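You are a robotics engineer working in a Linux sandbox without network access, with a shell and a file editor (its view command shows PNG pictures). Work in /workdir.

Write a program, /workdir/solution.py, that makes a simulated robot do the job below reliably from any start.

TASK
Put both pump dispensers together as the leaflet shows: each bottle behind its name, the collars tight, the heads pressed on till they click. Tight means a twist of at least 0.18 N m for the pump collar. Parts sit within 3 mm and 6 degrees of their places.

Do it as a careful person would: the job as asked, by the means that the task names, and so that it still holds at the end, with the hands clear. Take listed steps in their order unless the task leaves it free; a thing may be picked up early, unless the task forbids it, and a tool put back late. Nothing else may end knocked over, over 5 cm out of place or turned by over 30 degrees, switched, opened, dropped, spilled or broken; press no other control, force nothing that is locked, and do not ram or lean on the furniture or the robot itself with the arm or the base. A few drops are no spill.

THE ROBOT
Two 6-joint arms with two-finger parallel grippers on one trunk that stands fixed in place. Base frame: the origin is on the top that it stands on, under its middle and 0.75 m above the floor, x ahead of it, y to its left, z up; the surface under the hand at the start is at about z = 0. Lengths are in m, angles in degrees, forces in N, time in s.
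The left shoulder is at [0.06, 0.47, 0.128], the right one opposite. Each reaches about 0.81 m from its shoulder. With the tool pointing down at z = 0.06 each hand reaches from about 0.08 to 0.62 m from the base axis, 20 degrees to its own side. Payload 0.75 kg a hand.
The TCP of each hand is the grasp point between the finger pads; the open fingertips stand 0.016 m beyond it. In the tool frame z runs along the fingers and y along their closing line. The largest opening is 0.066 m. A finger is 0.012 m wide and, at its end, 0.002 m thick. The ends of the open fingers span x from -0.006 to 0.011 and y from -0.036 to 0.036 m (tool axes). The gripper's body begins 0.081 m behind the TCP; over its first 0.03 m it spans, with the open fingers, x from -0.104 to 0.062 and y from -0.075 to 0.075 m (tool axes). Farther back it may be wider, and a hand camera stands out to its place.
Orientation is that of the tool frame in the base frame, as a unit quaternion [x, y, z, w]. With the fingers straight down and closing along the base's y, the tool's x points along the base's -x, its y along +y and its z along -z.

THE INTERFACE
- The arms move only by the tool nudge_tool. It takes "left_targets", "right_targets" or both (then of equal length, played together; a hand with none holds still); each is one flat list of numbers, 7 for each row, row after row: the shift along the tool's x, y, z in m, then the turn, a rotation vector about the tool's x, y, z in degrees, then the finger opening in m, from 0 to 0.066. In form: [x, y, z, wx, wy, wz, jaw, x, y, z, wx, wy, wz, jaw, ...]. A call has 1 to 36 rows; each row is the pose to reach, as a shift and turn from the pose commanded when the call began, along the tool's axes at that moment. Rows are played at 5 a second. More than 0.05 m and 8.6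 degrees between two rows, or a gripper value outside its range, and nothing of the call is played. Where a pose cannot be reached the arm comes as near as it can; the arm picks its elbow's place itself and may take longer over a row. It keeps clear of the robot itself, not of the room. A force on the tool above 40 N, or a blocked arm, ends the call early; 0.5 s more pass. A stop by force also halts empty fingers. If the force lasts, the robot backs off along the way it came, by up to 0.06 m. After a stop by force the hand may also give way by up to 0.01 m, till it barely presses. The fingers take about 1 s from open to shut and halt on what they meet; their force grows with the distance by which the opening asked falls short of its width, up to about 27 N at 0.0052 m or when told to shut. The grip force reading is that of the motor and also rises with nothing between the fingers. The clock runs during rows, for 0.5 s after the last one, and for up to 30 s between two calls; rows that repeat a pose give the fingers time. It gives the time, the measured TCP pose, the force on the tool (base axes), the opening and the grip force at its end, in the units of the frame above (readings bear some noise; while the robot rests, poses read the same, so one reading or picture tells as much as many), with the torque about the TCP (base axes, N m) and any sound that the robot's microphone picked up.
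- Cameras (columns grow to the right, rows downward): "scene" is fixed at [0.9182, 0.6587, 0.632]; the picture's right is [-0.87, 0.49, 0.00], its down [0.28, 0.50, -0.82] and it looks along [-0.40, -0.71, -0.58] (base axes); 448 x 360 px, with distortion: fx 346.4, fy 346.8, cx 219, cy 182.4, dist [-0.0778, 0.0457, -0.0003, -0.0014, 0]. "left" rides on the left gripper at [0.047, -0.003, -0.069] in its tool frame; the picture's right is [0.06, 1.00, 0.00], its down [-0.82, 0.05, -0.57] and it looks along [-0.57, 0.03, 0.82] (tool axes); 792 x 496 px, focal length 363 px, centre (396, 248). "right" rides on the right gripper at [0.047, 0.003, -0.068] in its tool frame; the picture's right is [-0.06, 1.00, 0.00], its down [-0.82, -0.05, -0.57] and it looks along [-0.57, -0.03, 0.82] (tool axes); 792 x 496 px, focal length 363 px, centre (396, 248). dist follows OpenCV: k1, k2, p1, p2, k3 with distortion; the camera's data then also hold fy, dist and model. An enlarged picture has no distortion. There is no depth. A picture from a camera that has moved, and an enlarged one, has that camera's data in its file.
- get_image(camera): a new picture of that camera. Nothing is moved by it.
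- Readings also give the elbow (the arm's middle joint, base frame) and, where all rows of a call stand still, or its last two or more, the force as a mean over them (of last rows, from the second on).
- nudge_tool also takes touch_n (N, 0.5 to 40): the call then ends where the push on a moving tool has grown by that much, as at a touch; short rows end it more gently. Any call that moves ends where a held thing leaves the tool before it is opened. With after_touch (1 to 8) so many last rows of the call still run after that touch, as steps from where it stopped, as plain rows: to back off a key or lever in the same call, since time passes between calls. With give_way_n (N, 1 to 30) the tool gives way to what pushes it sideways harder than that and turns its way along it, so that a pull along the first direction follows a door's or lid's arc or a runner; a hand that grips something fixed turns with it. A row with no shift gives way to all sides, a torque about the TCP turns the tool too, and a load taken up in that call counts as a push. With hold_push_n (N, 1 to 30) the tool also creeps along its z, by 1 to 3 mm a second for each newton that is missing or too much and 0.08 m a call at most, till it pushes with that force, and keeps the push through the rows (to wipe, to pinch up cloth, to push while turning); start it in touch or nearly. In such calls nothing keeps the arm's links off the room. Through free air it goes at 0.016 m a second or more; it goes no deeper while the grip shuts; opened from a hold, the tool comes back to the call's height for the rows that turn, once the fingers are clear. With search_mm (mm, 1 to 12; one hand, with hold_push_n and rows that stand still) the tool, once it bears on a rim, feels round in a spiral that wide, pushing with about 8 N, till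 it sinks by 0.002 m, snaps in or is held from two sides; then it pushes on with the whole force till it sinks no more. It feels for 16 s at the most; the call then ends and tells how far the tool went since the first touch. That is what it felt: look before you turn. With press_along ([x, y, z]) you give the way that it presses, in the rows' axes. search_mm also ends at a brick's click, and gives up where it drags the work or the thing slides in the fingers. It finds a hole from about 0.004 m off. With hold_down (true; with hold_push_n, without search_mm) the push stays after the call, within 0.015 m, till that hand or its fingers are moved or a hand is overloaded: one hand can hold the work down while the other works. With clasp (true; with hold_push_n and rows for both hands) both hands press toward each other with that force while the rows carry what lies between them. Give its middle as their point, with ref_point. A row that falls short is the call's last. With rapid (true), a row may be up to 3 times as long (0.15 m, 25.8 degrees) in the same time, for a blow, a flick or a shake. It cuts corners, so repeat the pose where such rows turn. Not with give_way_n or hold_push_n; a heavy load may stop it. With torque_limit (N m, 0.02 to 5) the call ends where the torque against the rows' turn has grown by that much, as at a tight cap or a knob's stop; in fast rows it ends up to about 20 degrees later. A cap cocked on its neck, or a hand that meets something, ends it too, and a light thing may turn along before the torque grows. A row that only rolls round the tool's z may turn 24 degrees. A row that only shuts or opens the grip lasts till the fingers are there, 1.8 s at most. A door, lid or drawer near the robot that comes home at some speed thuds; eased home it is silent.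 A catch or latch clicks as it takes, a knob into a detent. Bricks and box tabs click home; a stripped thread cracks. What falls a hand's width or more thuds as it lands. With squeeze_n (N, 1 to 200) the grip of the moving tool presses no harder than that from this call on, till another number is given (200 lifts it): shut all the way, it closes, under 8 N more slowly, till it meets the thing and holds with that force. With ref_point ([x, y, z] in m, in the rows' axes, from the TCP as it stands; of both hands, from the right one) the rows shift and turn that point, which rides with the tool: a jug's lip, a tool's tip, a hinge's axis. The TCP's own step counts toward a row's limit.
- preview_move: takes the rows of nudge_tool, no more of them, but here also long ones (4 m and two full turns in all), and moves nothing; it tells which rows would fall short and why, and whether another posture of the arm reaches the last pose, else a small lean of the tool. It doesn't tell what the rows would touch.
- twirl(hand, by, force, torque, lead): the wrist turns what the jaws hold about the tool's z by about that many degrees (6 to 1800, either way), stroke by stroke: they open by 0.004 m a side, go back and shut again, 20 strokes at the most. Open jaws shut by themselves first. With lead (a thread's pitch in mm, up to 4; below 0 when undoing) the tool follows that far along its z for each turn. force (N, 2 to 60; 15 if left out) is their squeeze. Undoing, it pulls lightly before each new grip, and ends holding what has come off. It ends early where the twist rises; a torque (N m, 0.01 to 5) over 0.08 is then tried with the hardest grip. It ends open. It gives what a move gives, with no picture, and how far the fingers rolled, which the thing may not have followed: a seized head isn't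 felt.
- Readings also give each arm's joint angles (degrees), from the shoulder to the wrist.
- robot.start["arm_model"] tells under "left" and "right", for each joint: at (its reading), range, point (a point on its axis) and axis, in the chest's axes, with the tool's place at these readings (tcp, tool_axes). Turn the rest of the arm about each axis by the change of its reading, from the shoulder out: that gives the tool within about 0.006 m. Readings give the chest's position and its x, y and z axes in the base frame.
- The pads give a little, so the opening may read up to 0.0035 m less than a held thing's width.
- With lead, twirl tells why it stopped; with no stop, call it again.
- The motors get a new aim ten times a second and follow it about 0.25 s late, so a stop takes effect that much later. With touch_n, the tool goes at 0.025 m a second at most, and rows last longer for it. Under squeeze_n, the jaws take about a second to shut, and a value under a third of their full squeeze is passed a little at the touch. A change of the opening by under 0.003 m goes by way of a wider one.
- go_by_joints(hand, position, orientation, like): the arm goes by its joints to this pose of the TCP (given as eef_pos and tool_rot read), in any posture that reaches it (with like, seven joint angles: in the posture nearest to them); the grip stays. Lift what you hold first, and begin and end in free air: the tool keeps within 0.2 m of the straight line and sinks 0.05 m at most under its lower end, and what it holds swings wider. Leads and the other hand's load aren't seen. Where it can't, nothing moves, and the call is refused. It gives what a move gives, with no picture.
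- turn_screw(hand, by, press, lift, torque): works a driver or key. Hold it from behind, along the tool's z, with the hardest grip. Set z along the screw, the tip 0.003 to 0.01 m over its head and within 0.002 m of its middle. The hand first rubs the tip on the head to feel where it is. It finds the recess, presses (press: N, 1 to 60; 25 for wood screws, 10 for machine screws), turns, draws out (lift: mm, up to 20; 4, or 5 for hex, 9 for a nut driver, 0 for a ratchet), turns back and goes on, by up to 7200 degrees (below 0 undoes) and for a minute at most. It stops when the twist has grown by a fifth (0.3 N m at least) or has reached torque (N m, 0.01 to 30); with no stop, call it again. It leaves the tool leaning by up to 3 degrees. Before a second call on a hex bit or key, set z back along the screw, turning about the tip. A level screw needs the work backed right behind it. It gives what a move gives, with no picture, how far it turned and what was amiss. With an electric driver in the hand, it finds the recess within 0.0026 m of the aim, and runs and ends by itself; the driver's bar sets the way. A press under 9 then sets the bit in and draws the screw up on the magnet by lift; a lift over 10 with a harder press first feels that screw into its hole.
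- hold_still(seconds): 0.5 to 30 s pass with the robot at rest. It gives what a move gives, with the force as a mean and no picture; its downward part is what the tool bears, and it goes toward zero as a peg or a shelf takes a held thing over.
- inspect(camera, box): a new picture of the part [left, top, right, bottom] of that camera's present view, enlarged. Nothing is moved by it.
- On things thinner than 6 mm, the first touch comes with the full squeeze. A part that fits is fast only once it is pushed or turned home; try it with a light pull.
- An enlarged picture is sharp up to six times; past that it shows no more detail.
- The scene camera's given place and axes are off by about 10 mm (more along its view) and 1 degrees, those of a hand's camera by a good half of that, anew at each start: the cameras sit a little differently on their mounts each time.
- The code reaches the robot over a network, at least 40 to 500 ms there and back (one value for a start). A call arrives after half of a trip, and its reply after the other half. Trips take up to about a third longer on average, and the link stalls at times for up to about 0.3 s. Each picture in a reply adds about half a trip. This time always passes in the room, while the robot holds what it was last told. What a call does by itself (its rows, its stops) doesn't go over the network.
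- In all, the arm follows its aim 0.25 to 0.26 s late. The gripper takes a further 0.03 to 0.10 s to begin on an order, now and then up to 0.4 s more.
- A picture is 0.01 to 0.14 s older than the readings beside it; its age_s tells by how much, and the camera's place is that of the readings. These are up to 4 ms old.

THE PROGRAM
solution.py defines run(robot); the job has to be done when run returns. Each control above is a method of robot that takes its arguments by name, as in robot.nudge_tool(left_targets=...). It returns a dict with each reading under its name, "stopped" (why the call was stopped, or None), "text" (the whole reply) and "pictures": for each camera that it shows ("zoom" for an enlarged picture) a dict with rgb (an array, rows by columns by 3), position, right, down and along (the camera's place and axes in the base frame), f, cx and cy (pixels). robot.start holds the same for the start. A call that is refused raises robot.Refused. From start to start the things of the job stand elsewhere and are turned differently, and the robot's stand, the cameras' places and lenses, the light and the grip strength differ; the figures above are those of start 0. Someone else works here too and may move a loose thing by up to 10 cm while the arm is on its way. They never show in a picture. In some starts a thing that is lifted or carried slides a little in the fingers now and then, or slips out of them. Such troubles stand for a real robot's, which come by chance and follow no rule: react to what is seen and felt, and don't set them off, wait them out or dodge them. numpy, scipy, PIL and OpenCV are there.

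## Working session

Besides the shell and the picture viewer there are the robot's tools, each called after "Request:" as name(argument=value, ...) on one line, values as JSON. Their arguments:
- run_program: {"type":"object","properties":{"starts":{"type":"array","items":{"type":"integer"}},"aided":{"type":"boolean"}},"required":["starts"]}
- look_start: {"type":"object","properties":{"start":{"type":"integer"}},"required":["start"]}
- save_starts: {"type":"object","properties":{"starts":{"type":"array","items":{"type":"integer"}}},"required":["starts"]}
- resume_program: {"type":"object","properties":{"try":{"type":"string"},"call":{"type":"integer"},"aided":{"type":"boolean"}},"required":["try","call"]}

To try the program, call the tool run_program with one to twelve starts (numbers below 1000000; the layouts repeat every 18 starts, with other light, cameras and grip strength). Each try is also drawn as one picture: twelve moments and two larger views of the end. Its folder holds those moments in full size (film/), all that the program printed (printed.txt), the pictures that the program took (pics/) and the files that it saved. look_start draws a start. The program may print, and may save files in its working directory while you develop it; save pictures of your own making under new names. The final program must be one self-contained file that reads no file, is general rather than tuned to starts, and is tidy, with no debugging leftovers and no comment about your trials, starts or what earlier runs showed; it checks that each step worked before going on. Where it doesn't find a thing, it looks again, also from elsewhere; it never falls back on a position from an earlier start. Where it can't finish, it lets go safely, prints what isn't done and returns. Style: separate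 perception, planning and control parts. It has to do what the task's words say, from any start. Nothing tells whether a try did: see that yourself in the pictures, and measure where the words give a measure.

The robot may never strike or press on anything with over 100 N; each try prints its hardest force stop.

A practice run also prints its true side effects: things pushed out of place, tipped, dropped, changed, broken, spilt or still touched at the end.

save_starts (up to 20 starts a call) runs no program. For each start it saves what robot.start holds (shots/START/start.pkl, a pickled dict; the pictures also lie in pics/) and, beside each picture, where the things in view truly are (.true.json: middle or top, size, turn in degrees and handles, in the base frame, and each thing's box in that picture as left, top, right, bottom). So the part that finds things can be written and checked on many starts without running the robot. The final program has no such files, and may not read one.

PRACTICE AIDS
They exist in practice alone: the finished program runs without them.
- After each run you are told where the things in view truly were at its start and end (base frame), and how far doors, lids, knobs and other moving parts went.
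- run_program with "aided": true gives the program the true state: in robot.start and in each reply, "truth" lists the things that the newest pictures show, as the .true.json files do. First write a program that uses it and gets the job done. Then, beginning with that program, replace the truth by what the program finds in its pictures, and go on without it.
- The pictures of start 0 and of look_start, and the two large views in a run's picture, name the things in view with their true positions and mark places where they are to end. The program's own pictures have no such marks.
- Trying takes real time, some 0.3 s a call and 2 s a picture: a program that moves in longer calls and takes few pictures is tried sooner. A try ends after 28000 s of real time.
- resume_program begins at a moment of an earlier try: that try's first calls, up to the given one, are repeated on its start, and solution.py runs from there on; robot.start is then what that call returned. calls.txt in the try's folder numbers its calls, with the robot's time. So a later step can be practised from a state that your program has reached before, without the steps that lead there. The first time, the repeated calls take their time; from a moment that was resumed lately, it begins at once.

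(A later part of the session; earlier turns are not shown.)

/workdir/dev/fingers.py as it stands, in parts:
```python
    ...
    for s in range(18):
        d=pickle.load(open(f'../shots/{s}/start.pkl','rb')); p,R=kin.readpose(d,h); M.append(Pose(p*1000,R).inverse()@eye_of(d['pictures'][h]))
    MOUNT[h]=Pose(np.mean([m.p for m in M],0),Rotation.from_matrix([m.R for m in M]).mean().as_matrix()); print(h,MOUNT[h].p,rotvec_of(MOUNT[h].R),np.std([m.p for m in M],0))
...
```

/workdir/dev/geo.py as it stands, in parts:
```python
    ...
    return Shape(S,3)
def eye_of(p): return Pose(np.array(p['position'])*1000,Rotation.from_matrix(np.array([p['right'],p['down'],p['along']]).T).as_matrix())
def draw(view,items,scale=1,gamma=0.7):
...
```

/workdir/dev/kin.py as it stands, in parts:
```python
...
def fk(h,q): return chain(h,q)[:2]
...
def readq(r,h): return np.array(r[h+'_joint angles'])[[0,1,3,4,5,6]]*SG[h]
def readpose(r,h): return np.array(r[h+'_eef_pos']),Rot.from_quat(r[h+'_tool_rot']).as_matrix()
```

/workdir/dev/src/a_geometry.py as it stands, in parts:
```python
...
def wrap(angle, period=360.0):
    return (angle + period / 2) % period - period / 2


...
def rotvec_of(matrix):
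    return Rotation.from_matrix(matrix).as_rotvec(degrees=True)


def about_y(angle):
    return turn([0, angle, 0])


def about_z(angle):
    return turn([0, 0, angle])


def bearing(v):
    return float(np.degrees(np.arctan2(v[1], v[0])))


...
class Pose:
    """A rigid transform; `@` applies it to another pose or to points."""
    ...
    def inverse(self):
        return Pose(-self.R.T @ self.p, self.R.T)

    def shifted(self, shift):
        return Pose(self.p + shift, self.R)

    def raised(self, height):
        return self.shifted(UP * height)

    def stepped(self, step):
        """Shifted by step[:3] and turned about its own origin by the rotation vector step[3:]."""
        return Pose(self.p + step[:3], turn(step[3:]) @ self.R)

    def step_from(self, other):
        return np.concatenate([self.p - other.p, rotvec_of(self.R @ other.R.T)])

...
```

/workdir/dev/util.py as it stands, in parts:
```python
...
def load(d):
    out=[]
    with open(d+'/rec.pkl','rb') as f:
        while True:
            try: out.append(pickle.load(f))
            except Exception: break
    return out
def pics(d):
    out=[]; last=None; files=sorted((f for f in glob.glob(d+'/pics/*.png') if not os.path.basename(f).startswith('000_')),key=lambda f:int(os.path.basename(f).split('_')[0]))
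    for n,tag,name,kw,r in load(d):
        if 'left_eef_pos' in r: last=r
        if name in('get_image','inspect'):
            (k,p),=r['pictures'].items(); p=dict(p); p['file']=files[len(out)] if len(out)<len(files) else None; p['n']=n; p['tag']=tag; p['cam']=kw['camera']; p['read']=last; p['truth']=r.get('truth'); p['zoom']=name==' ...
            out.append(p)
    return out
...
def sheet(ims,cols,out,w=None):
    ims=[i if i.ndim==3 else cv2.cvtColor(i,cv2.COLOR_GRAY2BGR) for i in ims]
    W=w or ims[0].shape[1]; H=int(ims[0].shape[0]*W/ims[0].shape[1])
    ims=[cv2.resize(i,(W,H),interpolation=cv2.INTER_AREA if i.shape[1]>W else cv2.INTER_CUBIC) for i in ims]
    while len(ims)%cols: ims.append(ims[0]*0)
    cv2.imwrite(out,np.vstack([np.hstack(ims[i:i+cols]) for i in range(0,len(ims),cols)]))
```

```bash
cd /workdir/dev && export OMP_NUM_THREADS=1 && cat > top.py <<'E'
from util import *
import json
ims=[]
for s in range(18):
    d=pickle.load(open(f'../shots/{s}/start.pkl','rb')); c=d['pictures']['scene']
    if s==0: print({k:v for k,v in c.items() if k!='rgb'})
    xs=np.arange(0.1,0.76,0.0025); ys=np.arange(-0.5,0.5,0.0025)
    P=np.stack([*np.meshgrid(xs,ys,indexing='ij'),np.zeros((len(xs),len(ys)))],-1)
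    R=np.array([c['right'],c['down'],c['along']]); L=(P-c['position'])@R.T
    K=np.array([[c['f'],0,c['cx']],[0,c.get('fy',c['f']),c['cy']],[0,0,1]])
    px=cv2.projectPoints(L.reshape(-1,3),np.zeros(3),np.zeros(3),K,np.array(c.get('dist',[0]*5),float))[0].reshape(len(xs),len(ys),2).astype(np.float32)
    im=cv2.remap(c['rgb'][...,::-1].copy(),px[...,0],px[...,1],cv2.INTER_CUBIC)
    im=np.uint8(255*(im/255)**0.7)
    for x in(0.3,0.35): im[int((x-0.1)/0.0025),::4]=(0,0,255)
    cv2.putText(im,str(s),(5,20),0,0.7,(0,255,255),2); ims.append(im)
sheet(ims,4,'/tmp/top.png')
E
python3 top.py
```

```text
{'position': array([0.9182, 0.6587, 0.632 ]), 'right': array([-0.8691,  0.4947,  0.    ]), 'down': array([ 0.2846,  0.5   , -0.818 ]), 'along': array([-0.4046, -0.7109, -0.5753]), 'f': 346.4, 'cx': 219.0, 'cy': 182.4, 'fy': 346.8, 'dist': array([-0.0778,  0.0457, -0.0003, -0.0014,  0.    ]), 'model': 'radial', 'age_s': 0.119}
```

View /tmp/top.png

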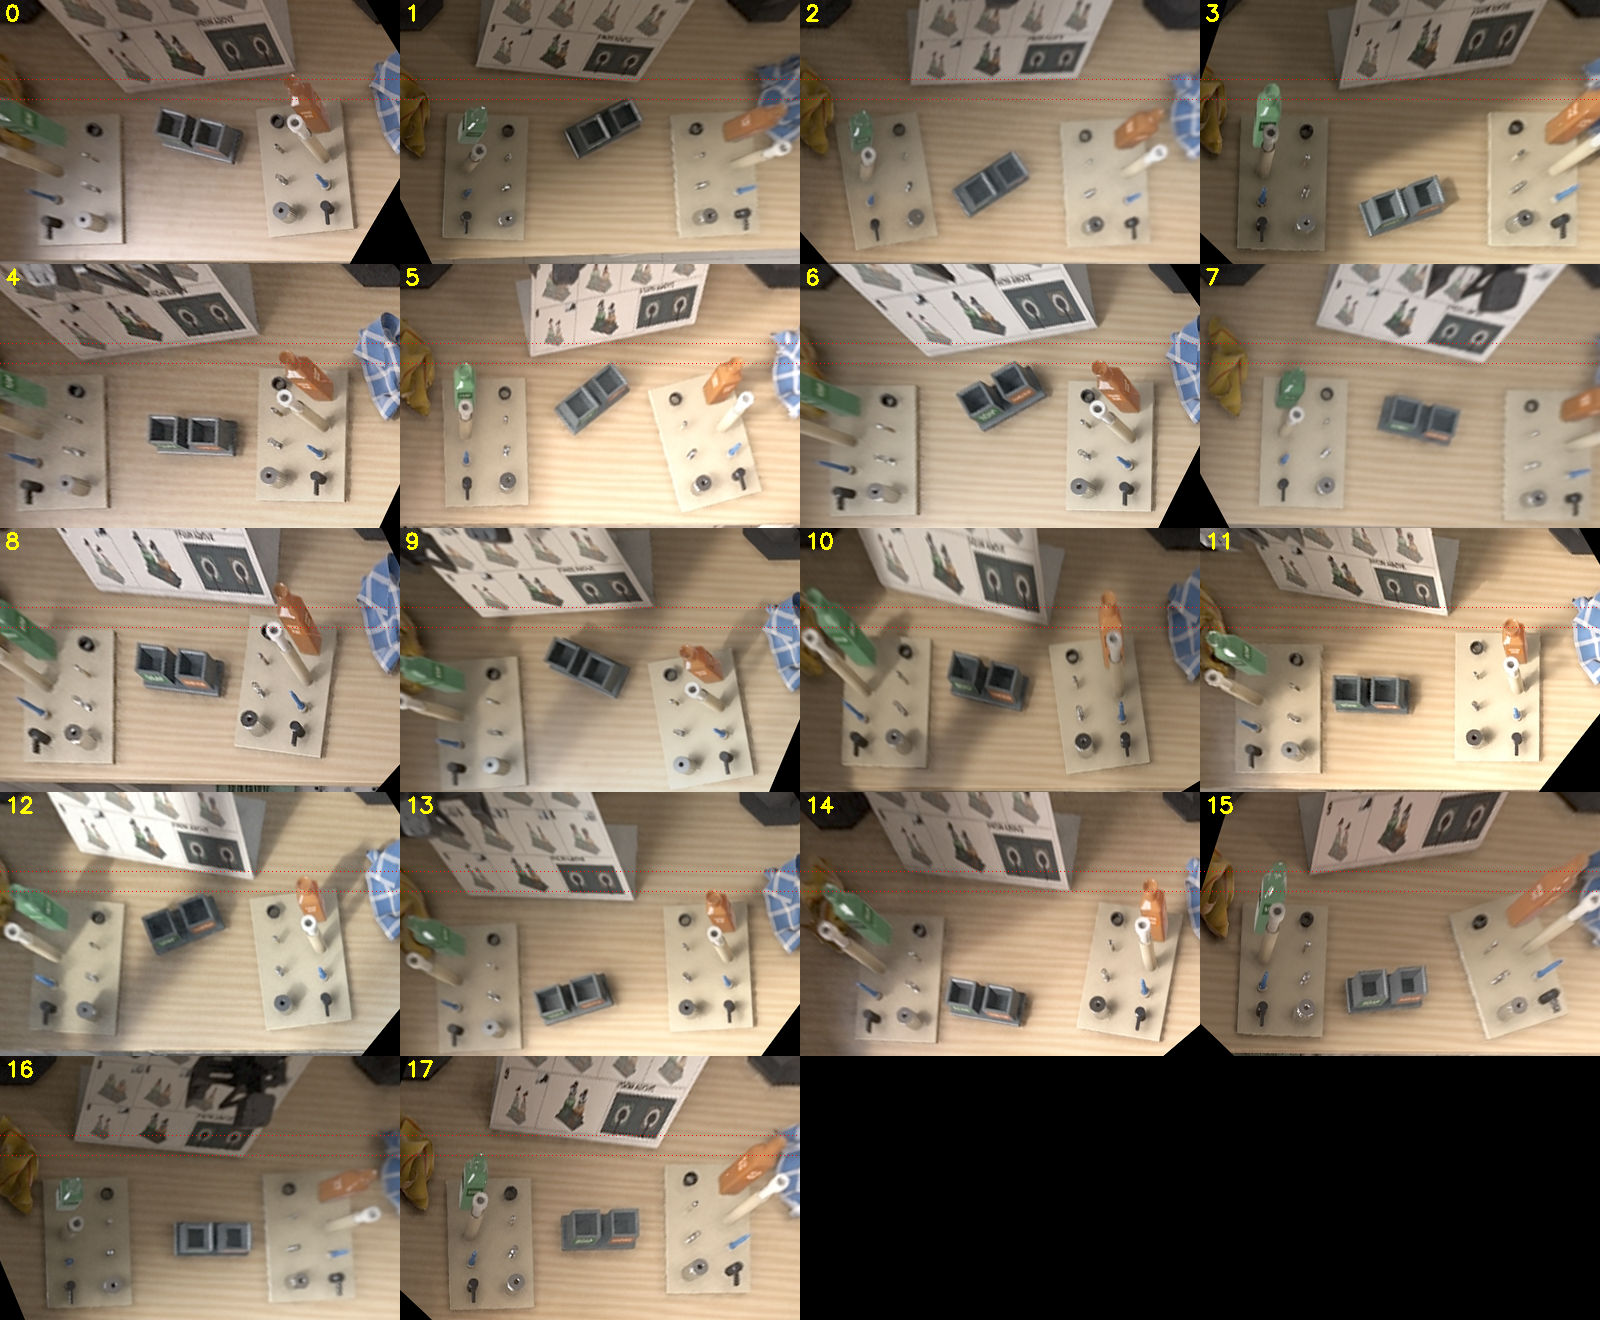

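```bash
cd /workdir
cd dev && export OMP_NUM_THREADS=1 && python3 - <<'E'
from util import *
import kin
for s in (0,1,2,3,4,5):
    d=pickle.load(open(f'../shots/{s}/start.pkl','rb')); print(d['chest position'],np.array(d['chest axes']).ravel(),d['arm_model']['left']['range'], d['arm_model']['left']['point'][1])
print(d.keys()); print(d['text'][-900:])
E=[]
for r in glob.glob('../runs/00[456]*'):
    for n,tag,name,kw,x in load(r):
        if 'left_eef_pos' in x:
            for h in('left','right'):
                p,R=kin.fk(h,kin.readq(x,h)); p2,R2=kin.readpose(x,h); E.append([h=='left',*(p2-p)*1000,*kin.Rot.from_matrix(R2@R.T).as_rotvec(degrees=True)])
E=np.unique(np.array(E),axis=0)
for k in(0,1): print(E[E[:,0]==k].mean(0),E[E[:,0]==k].std(0))
print(x.keys())
E
```

```text
[0.0, -0.0, 0.1279] [ 1.     -0.0002  0.      0.0002  1.      0.      0.      0.      1.    ] [[-175.0, 175.0], [-104.0, 70.0], [0.0, 0.0], [2.0, 178.0], [-175.0, 175.0], [-105.0, 126.0], [-175.0, 175.0]] [0.06, 0.47, 0.0]
[-0.0001, 0.0001, 0.1281] [ 1.     -0.0002  0.      0.0002  1.      0.      0.      0.      1.    ] [[-175.0, 175.0], [-104.0, 70.0], [0.0, 0.0], [2.0, 178.0], [-175.0, 175.0], [-105.0, 126.0], [-175.0, 175.0]] [0.06, 0.47, 0.0]
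[0.0001, 0.0001, 0.1279] [1. 0. 0. 0. 1. 0. 0. 0. 1.] [[-175.0, 175.0], [-104.0, 70.0], [0.0, 0.0], [2.0, 178.0], [-175.0, 175.0], [-105.0, 126.0], [-175.0, 175.0]] [0.06, 0.47, 0.0]
[0.0001, 0.0, 0.128] [ 1.     -0.0002  0.      0.0002  1.      0.      0.      0.      1.    ] [[-175.0, 175.0], [-104.0, 70.0], [0.0, 0.0], [2.0, 178.0], [-175.0, 175.0], [-105.0, 126.0], [-175.0, 175.0]] [0.06, 0.47, 0.0]
[-0.0001, -0.0001, 0.1282] [ 1.     -0.0002  0.      0.0002  1.      0.      0.      0.      1.    ] [[-175.0, 175.0], [-104.0, 70.0], [0.0, 0.0], [2.0, 178.0], [-175.0, 175.0], [-105.0, 126.0], [-175.0, 175.0]] [0.06, 0.47, 0.0]
[0.0001, -0.0002, 0.128] [ 1.     -0.0002  0.      0.0002  1.      0.      0.      0.      1.    ] [[-175.0, 175.0], [-104.0, 70.0], [0.0, 0.0], [2.0, 178.0], [-175.0, 175.0], [-105.0, 126.0], [-175.0, 175.0]] [0.06, 0.47, 0.0]
dict_keys(['stopped', 'text', 'clock', 'left_eef_pos', 'left_tool_rot', 'left_ft_force', 'left_wrist_torque', 'left_finger_gap', 'left_gripper_force', 'left_joint angles', 'left_elbow', 'right_eef_pos', 'right_tool_rot', 'right_ft_force', 'right_wrist_torque', 'right_finger_gap', 'right_gripper_force', 'right_joint angles', 'right_elbow', 'chest position', 'chest axes', 'pictures', 'arm_model'])
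clock: 0.0
left_eef_pos: [0.3143, 0.7285, 0.2078]
left_tool_rot: [-0.004, 1.0, -0.01, -0.01]
left_ft_force: [-0.3, -0.2, -0.3]
left_wrist_torque: [0.02, 0.02, -0.02]
left_finger_gap: 0.0661
left_gripper_force: 0.1
left_joint angles: [-45.4, 1.8, 0.0, 91.8, -0.1, 88.1, -45.1]
left_elbow: [0.1078, 0.519, 0.426]
right_eef_pos: [0.3191, -0.1498, 0.2179]
right_tool_rot: [-0.004, 1.0, -0.008, -0.006]
right_ft_force: [-0.1, -0.4, -0.1]
right_wrist_torque: [0.07, 0.01, -0.03]
right_finger_gap: 0.0661
right_gripper_force: 0.0
right_joint angles: [51.0, 11.1, 0.0, 77.6, 0.0, 92.5, 50.6]
right_elbow: [0.133, -0.3801, 0.411]
chest position: [0.0001, -0.0002, 0.128]
chest axes: [[1.0, -0.0002, 0.0], [0.0002, 1.0, 0.0], [0.0, 0.0, 1.0]]
[ 0.      0.057  -0.0192  0.0779  0.0117 -0.0361 -0.0491] [0.     0.2097 0.2773 0.2738 0.059  0.0602 0.0622]
[ 1.      0.0508 -0.0013  0.1075 -0.0234 -0.0367  0.0453] [0.     0.2197 0.2553 0.336  0.0547 0.0574 0.055 ]
dict_keys(['stopped', 'text', 'taken', 'truth', 'pictures'])
```

```bash
cd /workdir/dev && cat > src/e_kinematics.py <<'E'
# --------------------------------------------------------------------------
# Kinematics
# --------------------------------------------------------------------------

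SIDES = {"right": -1, "left": 1}
ELBOW = np.array([59.55, 0.0, 300.0])
FOREARM, HAND = 300.0, 199.8
JOINT_LOW = np.array([-170, -95, 24, -150, -100, -168])
JOINT_HIGH = np.array([170, 68, 170, 150, 122, 168])
JAW_OPEN = 66.0


def tool_axes(heading, tilt):
    """Fingers down, then tipped by `tilt` toward `heading`, closing level and across it."""
    return about_z(heading) @ about_y(180 - tilt)


class Kinematics:
    """One arm's geometry. `errors` holds the offsets of its six joints and a step of its tool."""

    def __init__(self, side, errors=np.zeros(12)):
        self.side, self.errors = side, errors
        self.shoulder = np.array([60.0, 470.0 * SIDES[side], 128.0])
        self.flange = Pose().stepped(errors[6:])

    def chain(self, joints):
        """The tool's pose, and a point on each joint's axis with that axis."""
        q = joints + self.errors[:6]
        upper = about_z(q[0]) @ about_y(q[1])
        fore = upper @ about_y(q[2]) @ about_z(q[3])
        hand = fore @ about_y(q[4]) @ about_z(q[5])
        elbow = self.shoulder + upper @ ELBOW
        wrist = elbow + FOREARM * fore[:, 2]
        return (Pose(wrist + HAND * hand[:, 2], hand) @ self.flange,
                np.array([self.shoulder, self.shoulder, elbow, wrist, wrist, wrist]),
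                np.array([UP, upper[:, 1], upper[:, 1], fore[:, 2], fore[:, 1], hand[:, 2]]))

    def pose(self, joints):
        return self.chain(joints)[0]

    def jacobian(self, joints, point=(0, 0, 0)):
        """How a point of the tool shifts, and the tool turns, for a degree of each joint."""
        tool, points, axes = self.chain(joints)
        return np.vstack([np.radians(np.cross(axes, tool @ point - points)).T, axes.T])

    def joints(self, pose):
        pose = pose @ self.flange.inverse()
        wrist = pose.p - HAND * pose.R[:, 2] - self.shoulder
        span, upper, bend = np.linalg.norm(wrist), np.linalg.norm(ELBOW), np.arctan2(ELBOW[0], ELBOW[2])
        lift = np.arccos(np.clip((span ** 2 + upper ** 2 - FOREARM ** 2) / (2 * upper * span), -1, 1))
        fold = np.arccos(np.clip((span ** 2 - upper ** 2 - FOREARM ** 2) / (2 * upper * FOREARM), -1, 1))
        arm = np.degrees([np.arctan2(wrist[1], wrist[0]), np.arccos(wrist[2] / span) - lift - bend, fold + bend])
        rest = (about_z(arm[0]) @ about_y(arm[1] + arm[2])).T @ pose.R
        hand = np.arctan2([rest[1, 2], np.hypot(*rest[:2, 2]), rest[2, 1]], [rest[0, 2], rest[2, 2], -rest[2, 0]])
        return np.concatenate([arm, np.degrees(hand)]) - self.errors[:6]

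    def margin(self, pose):
        """Degrees left before a joint's limit or a straight wrist; below zero if out of reach."""
        q = self.joints(pose)
        return min((q - JOINT_LOW).min(), (JOINT_HIGH - q).min(), q[4] - 10)

    def heading_to(self, point):
        return bearing(np.asarray(point) - self.shoulder)


E
cat > src/h_arm.py <<'E'
# --------------------------------------------------------------------------
# Control: moving a soft arm with friction in its joints
# --------------------------------------------------------------------------

ROW_SHIFT, ROW_TURN, ROWS_PER_CALL = 48.0, 8.3, 36


class Trouble(Exception):
    """A step did not work out."""


class Lag:
    """How far each joint stays off its command: the sag under gravity, and friction against its last motion."""

    def __init__(self, nominal):
        self.nominal = nominal
        self.learned = {1: np.zeros(6), -1: np.zeros(6)}

    def modelled(self, joints, ways):
        tool, points, axes = self.nominal.chain(joints)
        masses = ((0.9, points[2]), (0.6, points[3]), (0.35, tool.p))
        load = sum(mass * np.cross(place - points, -UP) * (np.arange(6) < last)[:, None]
                   for (mass, place), last in zip(masses, (2, 3, 6)))
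        sag = (load * axes).sum(1) * 0.00981 / np.radians([43, 265, 227, 78, 37, 10.4])
        return sag - ways * (np.array([0.35, 0.55, 0.38, 0.11, 0.14, 0.3]) + 0.25 * np.abs(sag))

    def expected(self, joints, ways):
        return self.modelled(joints, ways) + np.where(ways > 0, self.learned[1], self.learned[-1])

    def learn(self, joints, ways, moved, lag):
        surprise = np.clip(lag - self.expected(joints, ways), -0.6, 0.6)
        for way in (1, -1):
            self.learned[way] += 0.6 * surprise * (moved & (ways == way))


class Arm:
    """One arm: where it is, where it has been told to be, and the rows that move it."""

    def __init__(self, rig, side):
        self.rig, self.side = rig, side
        self.nominal, self.model = Kinematics(side), Kinematics(side)
        self.lag = Lag(self.nominal)
        self.joints = self.aim = self.command = None
        self.ways = np.ones(6)
        self.gap = self.jaw = JAW_OPEN

    @property
    def pose(self):
        return self.model.pose(self.joints)

    def read(self, reply):
        mirror = -SIDES[self.side]
        joints = np.delete(reply[f"{self.side}_joint angles"], 2) * [mirror, 1, 1, mirror, 1, mirror]
        told = Pose(1000 * np.asarray(reply[f"{self.side}_eef_pos"]),
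                    Rotation.from_quat(reply[f"{self.side}_tool_rot"]).as_matrix())
        trust = 1 / np.array([0.1, 0.1, 0.1, 0.05, 0.05, 0.05])
        slopes = self.nominal.jacobian(joints) * trust[:, None]
        self.joints = joints + np.linalg.solve(slopes.T @ slopes + np.eye(6) / 0.03 ** 2,
                                               slopes.T @ (trust * told.step_from(self.nominal.pose(joints))))
        self.gap = 1000 * reply[f"{self.side}_finger_gap"]

    def take_aim(self, aim):
        self.aim, self.command = aim, self.nominal.pose(aim)

    def aims_along(self, path):
        """The joint commands that draw the joints along a path in spite of their lag."""
        aims, before = [], self.joints
        for k, joints in enumerate(path):
            ahead = path[min(k + 1, len(path) - 1)] - before
            self.ways = np.where(np.abs(ahead) > 0.01, np.sign(ahead), self.ways)
            aims.append(np.clip(joints - self.lag.expected(joints, self.ways), JOINT_LOW - 5, JOINT_HIGH + 1.5))
            before = joints
        return aims

    def path_through(self, poses, speed, start=None):
        """Joint places, one for each row, along straight lines through the poses; `speed` is in mm a row."""
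        path, start = [], start or self.pose
        for pose in poses:
            step = pose.step_from(start)
            count = max(np.linalg.norm(step[:3]) / speed, np.linalg.norm(step[3:]) / 7.5, 0.1)
            path += [self.model.joints(start.stepped(step * share))
                     for share in np.linspace(0, 1, int(np.ceil(count)) + 1)[1:]]
            start = pose
        return path

    def go(self, *poses, speed=35.0, jaw=None, rest=2):
        """Moves through free air."""
        path = [self.joints] + self.path_through(poses, speed)
        self.jaw = self.jaw if jaw is None else jaw
        self.rig.play({self: self.aims_along(path[1:])}, rest)
        moved = (path[-1] - path[max(-4, -len(path))]) * self.ways > 0.6
        self.lag.learn(self.joints, self.ways, moved, self.joints - self.aim)

    def creep(self, change, rows=1, learn=True):
        """Moves some joints a little, and leaves the commands of the others as they are."""
        before, moving = self.joints, change != 0
        self.ways = np.where(moving, np.sign(change), self.ways)
        aims = [np.where(moving, joints - self.lag.expected(joints, self.ways), self.aim)
                for joints in np.linspace(before, before + change, rows + 1)[1:]]
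        self.rig.play({self: aims}, rest=1)
        if learn:
            self.lag.learn(self.joints, self.ways, moving, self.joints - self.aim)

    def miss(self, goal, point):
        """The shift of a tool point and the turn that are left to the goal."""
        return (goal @ Pose(point)).step_from(self.pose @ Pose(point))

    def settle(self, goal, point=(0, 0, 0), across=0.35, height=0.9, angle=1.0, tries=7):
        """Brings a point of the tool exactly to its goal, by the fine wrist joints as far as the angle allows."""
        for _ in range(tries):
            miss = self.miss(goal, point)
            if np.hypot(*miss[:2]) < across and abs(miss[2]) < height and np.linalg.norm(miss[3:]) < 1.3 * angle:
                return True
            slopes = self.model.jacobian(self.joints, point)
            trust = 1 / np.array([0.2 * across, 0.2 * across, height, angle, angle, angle])
            for used in ([3, 4], [3, 4, 5], [1, 3, 4, 5], [0, 3, 4, 5], [0, 1, 3, 4, 5], [1, 2, 3, 4, 5], range(6)):
                change, used = np.zeros(6), list(used)
                change[used] = np.linalg.lstsq(slopes[:, used] * trust[:, None], miss * trust, rcond=None)[0]
                if np.linalg.norm((miss - slopes @ change) * trust) < 0.9:
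                    break
            self.creep(np.where(np.linalg.norm(slopes * trust[:, None], axis=0) * np.abs(change) > 0.5, change, 0))
        return False


class Rig:
    """The robot with its two arms."""

    def __init__(self, robot):
        self.robot = robot
        self.arms = {side: Arm(self, side) for side in SIDES}
        self.heard = ""
        self.read(robot.start)

    def read(self, reply):
        for arm in self.arms.values():
            arm.read(reply)

    def take_command(self, arm):
        """Gives the arm a known command, from which all later rows are reckoned."""
        arm.take_aim(arm.aims_along([arm.model.joints(arm.pose.raised(10))])[0])
        self.read(self.robot.go_by_joints(hand=arm.side, position=(arm.command.p / 1000).tolist(),
                                          orientation=Rotation.from_matrix(arm.command.R).as_quat().tolist()))

    @staticmethod
    def in_short_steps(motions):
        """The same motions, with each step split till it fits in a row."""
        tracks = {arm: [arm.aim] + list(aims) for arm, aims in motions.items()}
        splits = 1
        for arm, track in tracks.items():
            poses = [arm.nominal.pose(aim) for aim in track]
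            steps = np.array([b.step_from(a) for a, b in zip(poses, poses[1:])]) / np.repeat([ROW_SHIFT, ROW_TURN], 3)
            splits = np.maximum(splits, np.ceil(np.linalg.norm(steps.reshape(-1, 2, 3), axis=2).max(1)).astype(int))
        return {arm: [aim for a, b, count in zip(track, track[1:], splits) for aim in np.linspace(a, b, count + 1)[1:]]
                for arm, track in tracks.items()}

    def play(self, motions, rest=0, **options):
        """Plays joint commands, equally many for each arm given, and then `rest` rows that stand still."""
        motions = {arm: aims + aims[-1:] * rest for arm, aims in self.in_short_steps(motions).items()}
        while any(motions.values()):
            rows = {}
            for arm, aims in motions.items():
                steps = [arm.command.inverse() @ arm.nominal.pose(aim) for aim in aims[:ROWS_PER_CALL]]
                rows[arm] = list(itertools.takewhile(
                    lambda row: np.linalg.norm(row[3:6]) < 170,
                    ([*step.p / 1000, *rotvec_of(step.R), np.clip(arm.jaw / 1000, 0, 0.066)] for step in steps)))
            count = min(map(len, rows.values()))
            reply = self.robot.nudge_tool(
                **{f"{arm.side}_targets": np.ravel(rows[arm][:count]).tolist() for arm in motions}, **options)
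            self.read(reply)
            cut_short = "commanded pose is now" in reply["text"]
            for arm, aims in motions.items():
                arm.take_aim(arm.joints if cut_short else aims[count - 1])
                del aims[:count]
            if cut_short or reply["stopped"]:
                raise Trouble(f"a move was stopped: {reply['stopped']}")


E
cat > wrap.py <<'E'

# ---- development wrapper ----
import pickle, time, traceback
np.set_printoptions(precision=2, suppress=True, linewidth=220)
_f=open('log.txt','w')
def log(*a): print('%4d %5.0f'%(REC.n,REC.clock),*a,file=_f,flush=True)
class Rec:
    def __init__(s,robot):
        global REC; REC=s
        s.robot=robot; s.start=robot.start; s.Refused=robot.Refused; s.f=open('rec.pkl','wb'); s.n=0; s.tag=''; s.clock=0; s.truth=robot.start.get('truth',[])
        s.put('start',{},robot.start)
    def put(s,name,kw,r):
        r2={k:v for k,v in r.items() if k!='pictures'}
        r2['pictures']={k:{a:b for a,b in v.items() if a!='rgb'} for k,v in r.get('pictures',{}).items()} if name in('start','get_image','inspect') else {}
        if name not in('start','get_image','inspect'): r2.pop('truth',None)
        pickle.dump((s.n,s.tag,name,kw,r2),s.f); s.f.flush(); s.n+=1; s.clock=r.get('clock',s.clock)
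        if 'clock' in r: s.last=r
        if name in('get_image','inspect'): s.truth=r.get('truth',[])
        elif name!='start':
            x=[l for l in r['text'].split('\n') if l and not l.startswith(('left_','right_','chest','clock','stops so far')) and 'joints allow' not in l]
            if x or r['stopped']: log('   >>',x,r['stopped'])
    def __getattr__(s,name):
        def f(**kw):
            r=getattr(s.robot,name)(**kw); s.put(name,kw,r); return r
        return f
def run(robot):
    robot=Rec(robot)
    try: main(robot)
    except BaseException: log(traceback.format_exc()); print(traceback.format_exc()[-600:])
    log('cpu',time.process_time())
E
cat > x1.py <<'E'
def main(robot):
    rig=Rig(robot); rng=np.random.default_rng(int(robot.start['left_eef_pos'][0]*1e4)); D=[]
    _l=Lag.learn
    def learn(s,j,w,m,l):
        D.append((s.nominal.side,REC.tag,j.copy(),w.copy(),m.copy(),l.copy(),s.expected(j,w))); _l(s,j,w,m,l)
    Lag.learn=learn
    for a in rig.arms.values():
        rig.take_command(a); sg=SIDES[a.side]
        a.go(Pose((430,a.pose.p[1],250),tool_axes(0,5)),Pose((450,300*sg,250),tool_axes(-20*sg,10)))
    for a in rig.arms.values():
        sg=SIDES[a.side]
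        for k in range(12):
            if k%2: p=np.array([410,46*sg,rng.uniform(125,200)]); t=rng.choice([0,22,22]); p[2]=130 if t==0 else p[2]
            else: p=np.array([rng.uniform(430,660),170*sg,75]); t=25
            g=Pose(p,tool_axes(a.model.heading_to(p)+rng.uniform(-10,10),t))
            if a.model.margin(g)<0: log('skip',p); continue
            robot.tag='go'; mid=Pose((*a.pose.p[:2],150),a.pose.R)
            a.go(*([mid] if k else []),Pose((*p[:2],max(150,p[2]+20)),g.R),g); log(a.side,p,t,'go miss',a.miss(g,(0,0,10)),'q',a.joints,'lag',a.joints-a.aim,a.ways)
            robot.tag='creep'
            for j in range(2):
                for i in range(7):
                    q=a.joints; aim=a.aim
                    if a.settle(g,(0,0,10),tries=1): break
                    log('     miss',a.miss(g,(0,0,10)),'dq',a.joints-q,'daim',a.aim-aim)
                log('   settled in',i)
                g=g.shifted(rng.normal(0,2,3))
        a.go(Pose((*a.pose.p[:2],150),a.pose.R),Pose((450,300*sg,250),tool_axes(-20*sg,10)))
    pickle.dump(D,open('lag.pkl','wb'))
E
cat > mk.sh <<'E'
#!/bin/bash
cd /workdir/dev; cat src/*.py wrap.py "$@" > ../solution.py; python3 -c "import ast;ast.parse(open('../solution.py').read())"
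E
chmod +x mk.sh; ./mk.sh x1.py; cd ..; python3 -c "
exec(open('solution.py').read().split('# ---- dev')[0])
k=Kinematics('left',np.random.randn(12)); q=np.array([-30,30,60,10,50,20.]); print(k.joints(k.pose(q))); l=Lag(Kinematics('left')); q=k.joints(Pose((560,170,120),tool_axes(-30,30))); print(q,l.modelled(q,np.ones(6)),l.modelled(q,-np.ones(6)))"
```

```text
[-30.  30.  60.  10.  50.  20.]
[-32.65642777  29.51072482  75.37043466   2.12592788  48.04295971
   0.4307685 ] [-0.35        0.52621983  0.19063979 -0.12679374  0.22229631 -0.3       ] [0.35       2.34369971 1.33106632 0.09992376 0.74382718 0.3       ]
```

Request:
run_program(starts=[0,2,3], aided=true)

```text
start 0: the program ran to its end; ended at 388 s after 309 calls; force stops 0; side effects: none; picture: runs/007_start0/film.png
truly, at the start (base frame, m): dispenser holder middle [0.451, 0.005, 0.019], turned 75.0 degrees; soap bottle middle [0.45, -0.352, 0.06], turned 92.0 degrees; neck seal middle [0.437, -0.252, 0.013], turned -88.0 degrees; pump barrel middle [0.535, -0.349, 0.062], turned -88.0 degrees; valve ball middle [0.507, -0.25, 0.027], turned -88.0 degrees; pump spring middle [0.582, -0.247, 0.021], turned -88.0 degrees; pump piston middle [0.605, -0.347, 0.03], turned -88.0 degrees; hand rub bottle middle [0.415, 0.294, 0.06], turned 96.0 degrees; neck seal middle [0.416, 0.194, 0.013], turned -84.0 degrees; pump barrel middle [0.499, 0.304, 0.062], turned -84.0 degrees; valve ball middle [0.485, 0.202, 0.027], turned -84.0 degrees; pump spring middle [0.56, 0.21, 0.021], turned -84.0 degrees; pump piston middle [0.569, 0.312, 0.03], turned -84.0 degrees; pump collar middle [0.664, -0.245, 0.022], turned -88.0 degrees; pump head middle [0.679, -0.344, 0.019], turned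 92.0 degrees; pump collar middle [0.641, 0.219, 0.022], turned -84.0 degrees
truly, at the end (base frame, m): dispenser holder middle [0.451, 0.005, 0.019], turned 75.0 degrees; soap bottle middle [0.45, -0.352, 0.06], turned 92.0 degrees; neck seal middle [0.437, -0.252, 0.013], turned -88.0 degrees; pump barrel middle [0.535, -0.349, 0.062], turned -88.0 degrees; valve ball middle [0.507, -0.25, 0.027], turned -88.0 degrees; pump spring middle [0.582, -0.247, 0.021], turned -88.0 degrees; pump piston middle [0.605, -0.347, 0.03], turned -88.0 degrees; hand rub bottle middle [0.415, 0.294, 0.06], turned 96.0 degrees; neck seal middle [0.416, 0.194, 0.013], turned -84.0 degrees; pump barrel middle [0.499, 0.304, 0.062], turned -84.0 degrees; valve ball middle [0.485, 0.202, 0.027], turned -84.0 degrees; pump spring middle [0.56, 0.21, 0.021], turned -84.0 degrees; pump piston middle [0.569, 0.312, 0.03], turned -84.0 degrees; pump collar middle [0.664, -0.245, 0.022], turned -88.0 degrees; pump head middle [0.679, -0.344, 0.019], turned 92.0 degrees; pump collar middle [0.641, 0.219, 0.022], turned -84.0 degrees

start 2: the program ran to its end; ended at 320 s after 274 calls; force stops 0; side effects: none; picture: runs/007_start2/film.png
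truly, at the start (base frame, m): dispenser holder middle [0.558, -0.02, 0.019], turned 123.0 degrees; soap bottle middle [0.453, -0.347, 0.06], turned 100.0 degrees; neck seal middle [0.425, -0.25, 0.013], turned -80.0 degrees; pump barrel middle [0.536, -0.332, 0.062], turned -80.0 degrees; valve ball middle [0.494, -0.238, 0.027], turned -80.0 degrees; pump spring middle [0.568, -0.225, 0.021], turned -80.0 degrees; pump piston middle [0.605, -0.32, 0.03], turned -80.0 degrees; hand rub bottle middle [0.442, 0.315, 0.06], turned 93.0 degrees; neck seal middle [0.438, 0.215, 0.013], turned -87.0 degrees; pump barrel middle [0.527, 0.32, 0.062], turned -87.0 degrees; pump spring middle [0.583, 0.223, 0.021], turned -87.0 degrees; pump piston middle [0.597, 0.324, 0.03], turned -87.0 degrees; pump collar middle [0.649, -0.211, 0.022], turned -80.0 degrees; pump head middle [0.678, -0.307, 0.019], turned 100.0 degrees; pump collar middle [0.665, 0.228, 0.022], turned -87.0 degrees; pump head middle [0.671, 0.329, 0.019], turned 93.0 degrees
truly, at the end (base frame, m): dispenser holder middle [0.512, 0.022, 0.019], turned 122.0 degrees; soap bottle middle [0.453, -0.347, 0.06], turned 100.0 degrees; neck seal middle [0.425, -0.25, 0.013], turned -80.0 degrees; pump barrel middle [0.536, -0.332, 0.062], turned -80.0 degrees; valve ball middle [0.494, -0.238, 0.027], turned -80.0 degrees; pump spring middle [0.568, -0.225, 0.021], turned -80.0 degrees; pump piston middle [0.605, -0.32, 0.03], turned -80.0 degrees; hand rub bottle middle [0.442, 0.315, 0.06], turned 93.0 degrees; neck seal middle [0.438, 0.215, 0.013], turned -87.0 degrees; pump barrel middle [0.527, 0.32, 0.062], turned -87.0 degrees; pump piston middle [0.597, 0.324, 0.03], turned -87.0 degrees; pump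 collar middle [0.649, -0.211, 0.022], turned -80.0 degrees; pump head middle [0.678, -0.307, 0.019], turned 100.0 degrees; pump collar middle [0.665, 0.228, 0.022], turned -87.0 degrees; pump head middle [0.671, 0.329, 0.019], turned 93.0 degrees; hand rub pump board middle [0.55, 0.272, 0.042], turned 93.0 degrees

start 3: the program ran to its end; ended at 439 s after 306 calls; force stops 0; side effects: none; picture: runs/007_start3/film.png
truly, at the start (base frame, m): dispenser holder middle [0.619, -0.003, 0.019], turned 108.0 degrees; soap bottle middle [0.447, -0.327, 0.06], turned 88.0 degrees; neck seal middle [0.441, -0.227, 0.013], turned -92.0 degrees; pump barrel middle [0.532, -0.33, 0.062], turned -92.0 degrees; valve ball middle [0.511, -0.229, 0.027], turned -92.0 degrees; pump spring middle [0.586, -0.232, 0.021], turned -92.0 degrees; pump piston middle [0.602, -0.333, 0.03], turned -92.0 degrees; hand rub bottle middle [0.447, 0.368, 0.06], turned 89.0 degrees; neck seal middle [0.436, 0.268, 0.013], turned -91.0 degrees; pump barrel middle [0.532, 0.367, 0.062], turned -91.0 degrees; valve ball middle [0.506, 0.267, 0.027], turned -91.0 degrees; pump spring middle [0.581, 0.266, 0.021], turned -91.0 degrees; pump piston middle [0.602, 0.366, 0.03], turned -91.0 degrees; pump collar middle [0.668, -0.235, 0.022], turned -92.0 degrees; pump head middle [0.676, -0.336, 0.019], turned 88.0 degrees; pump collar middle [0.663, 0.265, 0.022], turned -91.0 degrees
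truly, at the end (base frame, m): dispenser holder middle [0.619, -0.003, 0.019], turned 108.0 degrees; soap bottle middle [0.447, -0.327, 0.06], turned 88.0 degrees; neck seal middle [0.441, -0.227, 0.013], turned -92.0 degrees; pump barrel middle [0.532, -0.33, 0.062], turned -92.0 degrees; valve ball middle [0.511, -0.229, 0.027], turned -92.0 degrees; pump spring middle [0.586, -0.232, 0.021], turned -92.0 degrees; pump piston middle [0.602, -0.333, 0.03], turned -92.0 degrees; hand rub bottle middle [0.447, 0.368, 0.06], turned 89.0 degrees; neck seal middle [0.436, 0.268, 0.013], turned -91.0 degrees; pump barrel middle [0.532, 0.367, 0.062], turned -91.0 degrees; valve ball middle [0.506, 0.267, 0.027], turned -91.0 degrees; pump spring middle [0.581, 0.266, 0.021], turned -91.0 degrees; pump piston middle [0.602, 0.366, 0.03], turned -91.0 degrees; pump collar middle [0.668, -0.235, 0.022], turned -92.0 degrees; pump head middle [0.676, -0.336, 0.019], turned 88.0 degrees; pump collar middle [0.663, 0.265, 0.022], turned -91.0 degrees
```

```bash
cd /workdir/runs && head -60 007_start0/log.txt | cut -c1-230; for s in 0 2 3; do grep -h "settled in" 007_start$s/log.txt | awk '{printf "%s ",$5}'; echo; grep -h ">>\|Error\|cpu" 007_start$s/log.txt | head -5; done
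```

```text
   6    10 right [ 572.89 -170.     75.  ] 25 go miss [-0.63  0.66  1.88 -0.42  0.43  0.22] q [30.09 34.97 71.77  0.6  47.68 -1.  ] lag [-0.47  0.4   0.97  0.01 -0.66  0.14] [ 1.  1.  1.  1. -1. -1.]
   7    11      miss [-0.16 -1.49 -1.83 -1.07  0.56  0.17] dq [ 0.04 -0.35  0.02  0.61 -0.11 -0.2 ] daim [ 0.   -2.09  0.    0.46 -0.73  0.  ]
   8    12      miss [-1.29  0.05  1.15 -0.51  0.69  0.05] dq [-0.03  0.32 -0.04 -0.58 -0.11  0.01] daim [ 0.    1.82  0.   -0.4   0.13  0.  ]
   9    13      miss [ 1.84 -0.28 -0.23 -0.49 -0.04 -0.14] dq [ 0.05 -0.23 -0.06  0.5   0.93 -0.3 ] daim [ 0.   -1.72  0.    0.18  0.26  0.  ]
  10    14      miss [-0.97 -0.67 -1.66 -0.66  0.8  -0.13] dq [-0.02 -0.02 -0.   -0.31 -0.79  0.07] daim [ 0.    1.65  0.   -0.16 -0.34  0.  ]
  11    15      miss [-0.98 -0.65 -1.57 -0.68  0.78 -0.1 ] dq [-0.01  0.01  0.    0.01 -0.    0.02] daim [0.   0.07 0.   0.01 0.09 0.  ]
  12    16      miss [-0.21 -0.63 -0.36 -0.6   0.51 -0.1 ] dq [ 0.02  0.09 -0.01  0.07  0.19 -0.01] daim [ 0.    0.06  0.   -0.01  0.2   0.  ]
  13    17      miss [-0.12 -0.72 -0.27 -0.6   0.5  -0.11] dq [ 0.01  0.01  0.01  0.   -0.    0.  ] daim [ 0.    0.    0.   -0.12  0.1   0.  ]
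  13    17    settled in 6
  14    18      miss [ 0.03  0.89  0.73 -0.16 -0.44  0.05] dq [ 0.02  0.3  -0.09  0.    0.82  0.21] daim [0.   0.21 0.   0.53 0.54 0.  ]
  15    19      miss [ 0.23  0.53  0.82 -0.19 -0.46  0.09] dq [ 0.04  0.01 -0.   -0.01 -0.    0.08] daim [ 0.    0.    0.    0.13 -0.17  0.  ]
  16    20      miss [ 0.32  0.43  0.91 -0.19 -0.47  0.08] dq [ 0.01  0.01  0.    0.   -0.    0.  ] daim [ 0.    0.    0.    0.01 -0.09  0.  ]
  17    22      miss [ 0.54  0.09  0.91 -0.18 -0.47  0.04] dq [ 0.04 -0.    0.   -0.01  0.    0.01] daim [ 0.    0.    0.    0.03 -0.09  0.  ]
  18    23      miss [-0.51 -0.43  0.55 -0.32 -0.13 -0.05] dq [-0.01  0.    0.03 -0.   -0.4  -0.11] daim [ 0.    0.    0.   -0.71 -0.1   0.  ]
  19    24      miss [ 0.78  0.58 -1.    0.08 -0.49 -0.13] dq [ 0.02 -0.13 -0.24 -0.18  0.88  0.  ] daim [ 0.   -1.7   0.   -0.02  0.36  0.  ]
  20    25      miss [ 0.11 -0.55  0.99 -0.23 -0.44 -0.1 ] dq [-0.02  0.24  0.03  0.3  -0.47 -0.09] daim [0.   1.77 0.   0.55 0.08 0.  ]
  20    25    settled in 6
  21    28 right [410.   -46.   189.93] 22 go miss [ 2.59  0.59 -3.36 -0.33  0.15 -0.27] q [50.16 22.94 67.64  1.4  67.11 -3.48] lag [-0.24  1.19  1.1  -0.   -0.2  -0.11] [ 1. -1.  1.  1. -1. -1.]
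  22    29      miss [-0.82  0.59 -2.15 -0.22  0.97 -0.27] dq [-0.03  0.16  0.09 -0.69 -0.69 -0.03] daim [ 0.    1.18  0.   -0.71 -0.74  0.  ]
  23    30      miss [-1.24  0.12  0.28 -0.12  0.84 -0.17] dq [ 0.    0.27 -0.01 -0.01 -0.1   0.11] daim [ 0.    0.11  0.    0.49 -0.34  0.  ]
  24    31      miss [ 0.12 -0.96  1.1  -0.33  0.36 -0.17] dq [ 0.    0.1  -0.03  0.51  0.07 -0.01] daim [0.   0.   0.   0.18 0.14 0.  ]
  25    32      miss [-0.94 -0.11 -1.83 -0.06  0.86 -0.15] dq [ 0.07 -0.09 -0.4  -0.6   0.38  0.11] daim [ 0.   -1.64  0.   -0.47  0.11  0.  ]
  26    33      miss [-0.5  -1.34  5.2   0.39  0.08 -0.37] dq [-0.03  0.82 -0.18  0.41  0.21 -0.27] daim [0.   1.83 0.   0.14 0.34 0.  ]
  27    34      miss [-0.19 -0.79  2.45  0.25  0.09  0.06] dq [ 0.03 -0.25 -0.1  -0.11  0.22  0.49] daim [ 0.   -1.56  0.   -0.03  0.24  0.63]
  28    36      miss [-0.22 -0.19 -1.39  0.    0.34  0.07] dq [-0.03 -0.38 -0.03 -0.02  0.06 -0.02] daim [ 0.   -0.14  0.   -0.09  0.13  0.  ]
  28    36    settled in 6
  29    37      miss [ 2.29  0.07  2.86 -0.06  0.13  0.03] dq [-0.26  0.39 -0.05  0.33 -0.24 -0.33] daim [-0.86  1.53  0.    0.59 -0.65 -1.05]
  30    38      miss [ 1.88  0.25  1.99 -0.11  0.16 -0.13] dq [-0.08 -0.01 -0.13  0.11  0.09 -0.27] daim [-0.14 -1.4   0.    0.11 -0.29  0.  ]
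  31    39      miss [-0.79 -0.73 -4.2  -0.94  1.29 -0.1 ] dq [-0.03 -0.49 -0.04 -0.32 -0.83 -0.02] daim [ 0.   -0.06  0.   -0.6  -0.22  0.  ]
  32    40      miss [-0.03 -0.15 -2.72 -0.81  1.   -0.15] dq [-0.04  0.    0.2   0.17  0.08 -0.1 ] daim [0.   1.42 0.   0.28 0.55 0.  ]
  33    41      miss [ 0.13  0.88  0.11 -0.39  0.63 -0.1 ] dq [-0.06  0.23  0.02  0.01  0.31 -0.  ] daim [ 0.    0.12  0.   -0.11 -0.02  0.  ]
  34    42      miss [-0.21  0.08  1.36 -0.42  0.64 -0.11] dq [ 0.02  0.16 -0.01  0.01 -0.19  0.  ] daim [ 0.    0.01  0.    0.32 -0.5   0.  ]
  35    43      miss [-0.4  -0.15 -1.87 -0.85  0.89 -0.07] dq [-0.03 -0.31  0.01  0.08 -0.19  0.01] daim [ 0.   -1.43  0.    0.01 -0.    0.  ]
  35    43    settled in 6
  36    47 right [ 657.65 -170.     75.  ] 25 go miss [-2.97  0.24 -5.41 -0.3   0.72  0.23] q [27.41 57.84 27.77 -3.2  68.8   7.41] lag [ 0.27  2.61 -0.3  -0.09  0.53 -0.19] [-1. -1.  1. -1. -1.  1.]
  37    48      miss [ 1.32  1.08 -0.59 -0.19 -0.7   0.39] dq [-0.04  0.01  0.5   0.51  0.81  0.12] daim [0.   1.99 0.   0.6  1.14 0.  ]
  38    49      miss [ 0.76  0.02  4.42 -0.24 -0.56 -0.08] dq [ 0.    0.05  0.91  0.17 -1.13 -0.45] daim [ 0.   -0.03  0.    0.11 -0.77 -0.88]
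  39    50      miss [-1.97  0.87 -5.77 -0.6   0.39 -0.23] dq [-0.18 -0.48 -0.71  0.03  0.17 -0.36] daim [ 0.   -2.21  0.   -0.24 -0.32  0.  ]
  40    52      miss [ 0.83  0.49  0.86 -0.74 -0.77 -0.29] dq [-0.06  0.34  0.3   0.7   0.33 -0.11] daim [0.   2.15 0.   0.81 0.48 0.  ]
  41    53      miss [-1.05  2.93  4.98  0.31 -0.22 -0.1 ] dq [ 0.12  0.18  0.47 -1.3  -0.66  0.28] daim [ 0.67  0.    0.   -1.4  -0.32  0.83]
  42    54      miss [ 0.03 -0.72 -3.04 -0.87 -0.2  -0.07] dq [ 0.03 -0.43 -0.56  0.99  0.44  0.12] daim [ 0.   -2.11  0.    1.09 -0.29  0.  ]
  43    55      miss [-0.73 -1.92 -2.92 -0.8   0.21  0.12] dq [ 0.18  0.07 -0.01 -0.42 -0.38  0.39] daim [ 0.    2.08  0.   -0.26  0.18  0.  ]
  43    55    settled in 6
  44    56      miss [ 1.11  0.53 -0.07 -0.61  0.08  0.22] dq [ 0.03  0.1  -0.39 -0.17  0.5   0.12] daim [ 0.   -2.03  0.   -0.16 -0.19  0.  ]
  45    57      miss [ 0.87  0.33  4.04 -0.58 -0.16  0.23] dq [-0.02  0.52 -0.29  0.09  0.   -0.  ] daim [ 0.    2.12  0.   -0.06 -0.06  0.  ]
  46    58      miss [-0.12 -0.73  0.38 -0.91  0.46  0.17] dq [ 0.04 -0.51  0.5   0.01 -0.7   0.  ] daim [ 0.   -1.87  0.    0.01 -0.02  0.  ]
  47    59      miss [ 0.22 -0.68  0.33 -0.86  0.39  0.16] dq [ 0.01 -0.02 -0.01 -0.01  0.11  0.  ] daim [ 0.   -0.12  0.   -0.16  0.06  0.  ]
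  48    60      miss [ 0.67 -0.75  0.09 -0.8   0.32  0.06] dq [ 0.02 -0.05  0.03  0.02  0.1  -0.1 ] daim [ 0.    0.    0.   -0.15  0.02  0.  ]
  49    61      miss [-0.55  0.08 -1.18 -0.67  0.74  0.09] dq [-0.02 -0.16  0.16 -0.31 -0.31  0.  ] daim [ 0.    0.    0.   -0.2  -0.15  0.  ]
  50    62      miss [ 0.99  1.55  7.67 -0.25  0.18  0.24] dq [ 0.   -0.11  1.7  -0.2  -0.9   0.21] daim [ 0.    1.54  0.    0.31 -0.02  0.  ]
  50    62    settled in 6
  51    66 right [410.  -46.  131.1] 22 go miss [ 5.27  0.41 -1.65  0.02 -0.01 -0.66] q [ 49.31  24.45  76.77   5.02  57.29 -13.26] lag [-0.11 -0.38  1.38 -0.08 -0.01 -0.06] [ 1.  1.  1.  1. -1. -1.]
  52    67      miss [-2.05  0.67 -2.86 -0.62  1.24 -0.24] dq [-0.41  0.03  0.04 -0.5  -1.38 -0.01] daim [-0.82 -0.44  0.   -0.34 -1.13  0.  ]
  53    68      miss [-0.46  0.81 -2.34 -0.66  0.67 -0.15] dq [-0.04  0.    0.02  0.46  0.32 -0.01] daim [0.   0.16 0.   0.54 0.19 0.  ]
  54    70      miss [-0.72  0.41  0.24 -0.56  0.55 -0.14] dq [-0.    0.3  -0.01  0.03 -0.13 -0.  ] daim [ 0.    0.16  0.    0.22 -0.07  0.  ]
  55    71      miss [ 0.38 -0.68  1.69 -0.75  0.08 -0.05] dq [ 0.01  0.18 -0.02  0.49  0.   -0.01] daim [0.   0.   0.   0.16 0.03 0.  ]
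  56    72      miss [ 0.87  0.38 -3.11 -0.79  0.21 -0.06] dq [-0.01 -0.49 -0.11 -0.1   0.49  0.04] daim [ 0.   -1.86  0.   -0.36  0.06  0.  ]
  57    73      miss [ 0.2   1.25  0.29 -0.33  0.19 -0.13] dq [-0.02  0.32  0.03 -0.29  0.01 -0.03] daim [ 0.    1.92  0.   -0.05  0.14  0.  ]
  58    74      miss [-0.21  1.22  1.54 -0.26  0.13 -0.09] dq [-0.03  0.17 -0.05  0.01 -0.02  0.01] daim [ 0.    0.    0.    0.35 -0.21  0.  ]
  58    74    settled in 6
6 6 6 6 6 6 6 6 6 6 6 3 6 6 3 3 6 6 6 1 3 5 6 6 3 6 6 6 6 6 4 3 6 6 6 6 1 4 3 6 6 6 6 5 6 4 6 6 
 310   388 cpu 3.0133859
6 3 6 4 6 6 6 5 3 6 6 3 3 6 3 6 3 3 6 2 5 5 6 3 5 2 6 6 6 6 0 1 2 1 6 4 6 4 6 6 6 3 6 6 6 6 3 6 
 275   320 cpu 2.618138242
6 1 6 6 6 6 5 2 6 6 6 2 6 4 6 6 6 6 3 3 6 6 6 6 6 6 6 2 4 5 3 6 5 1 6 6 5 3 6 6 6 6 6 6 6 6 5 6 
 307   439 cpu 2.926336158
```

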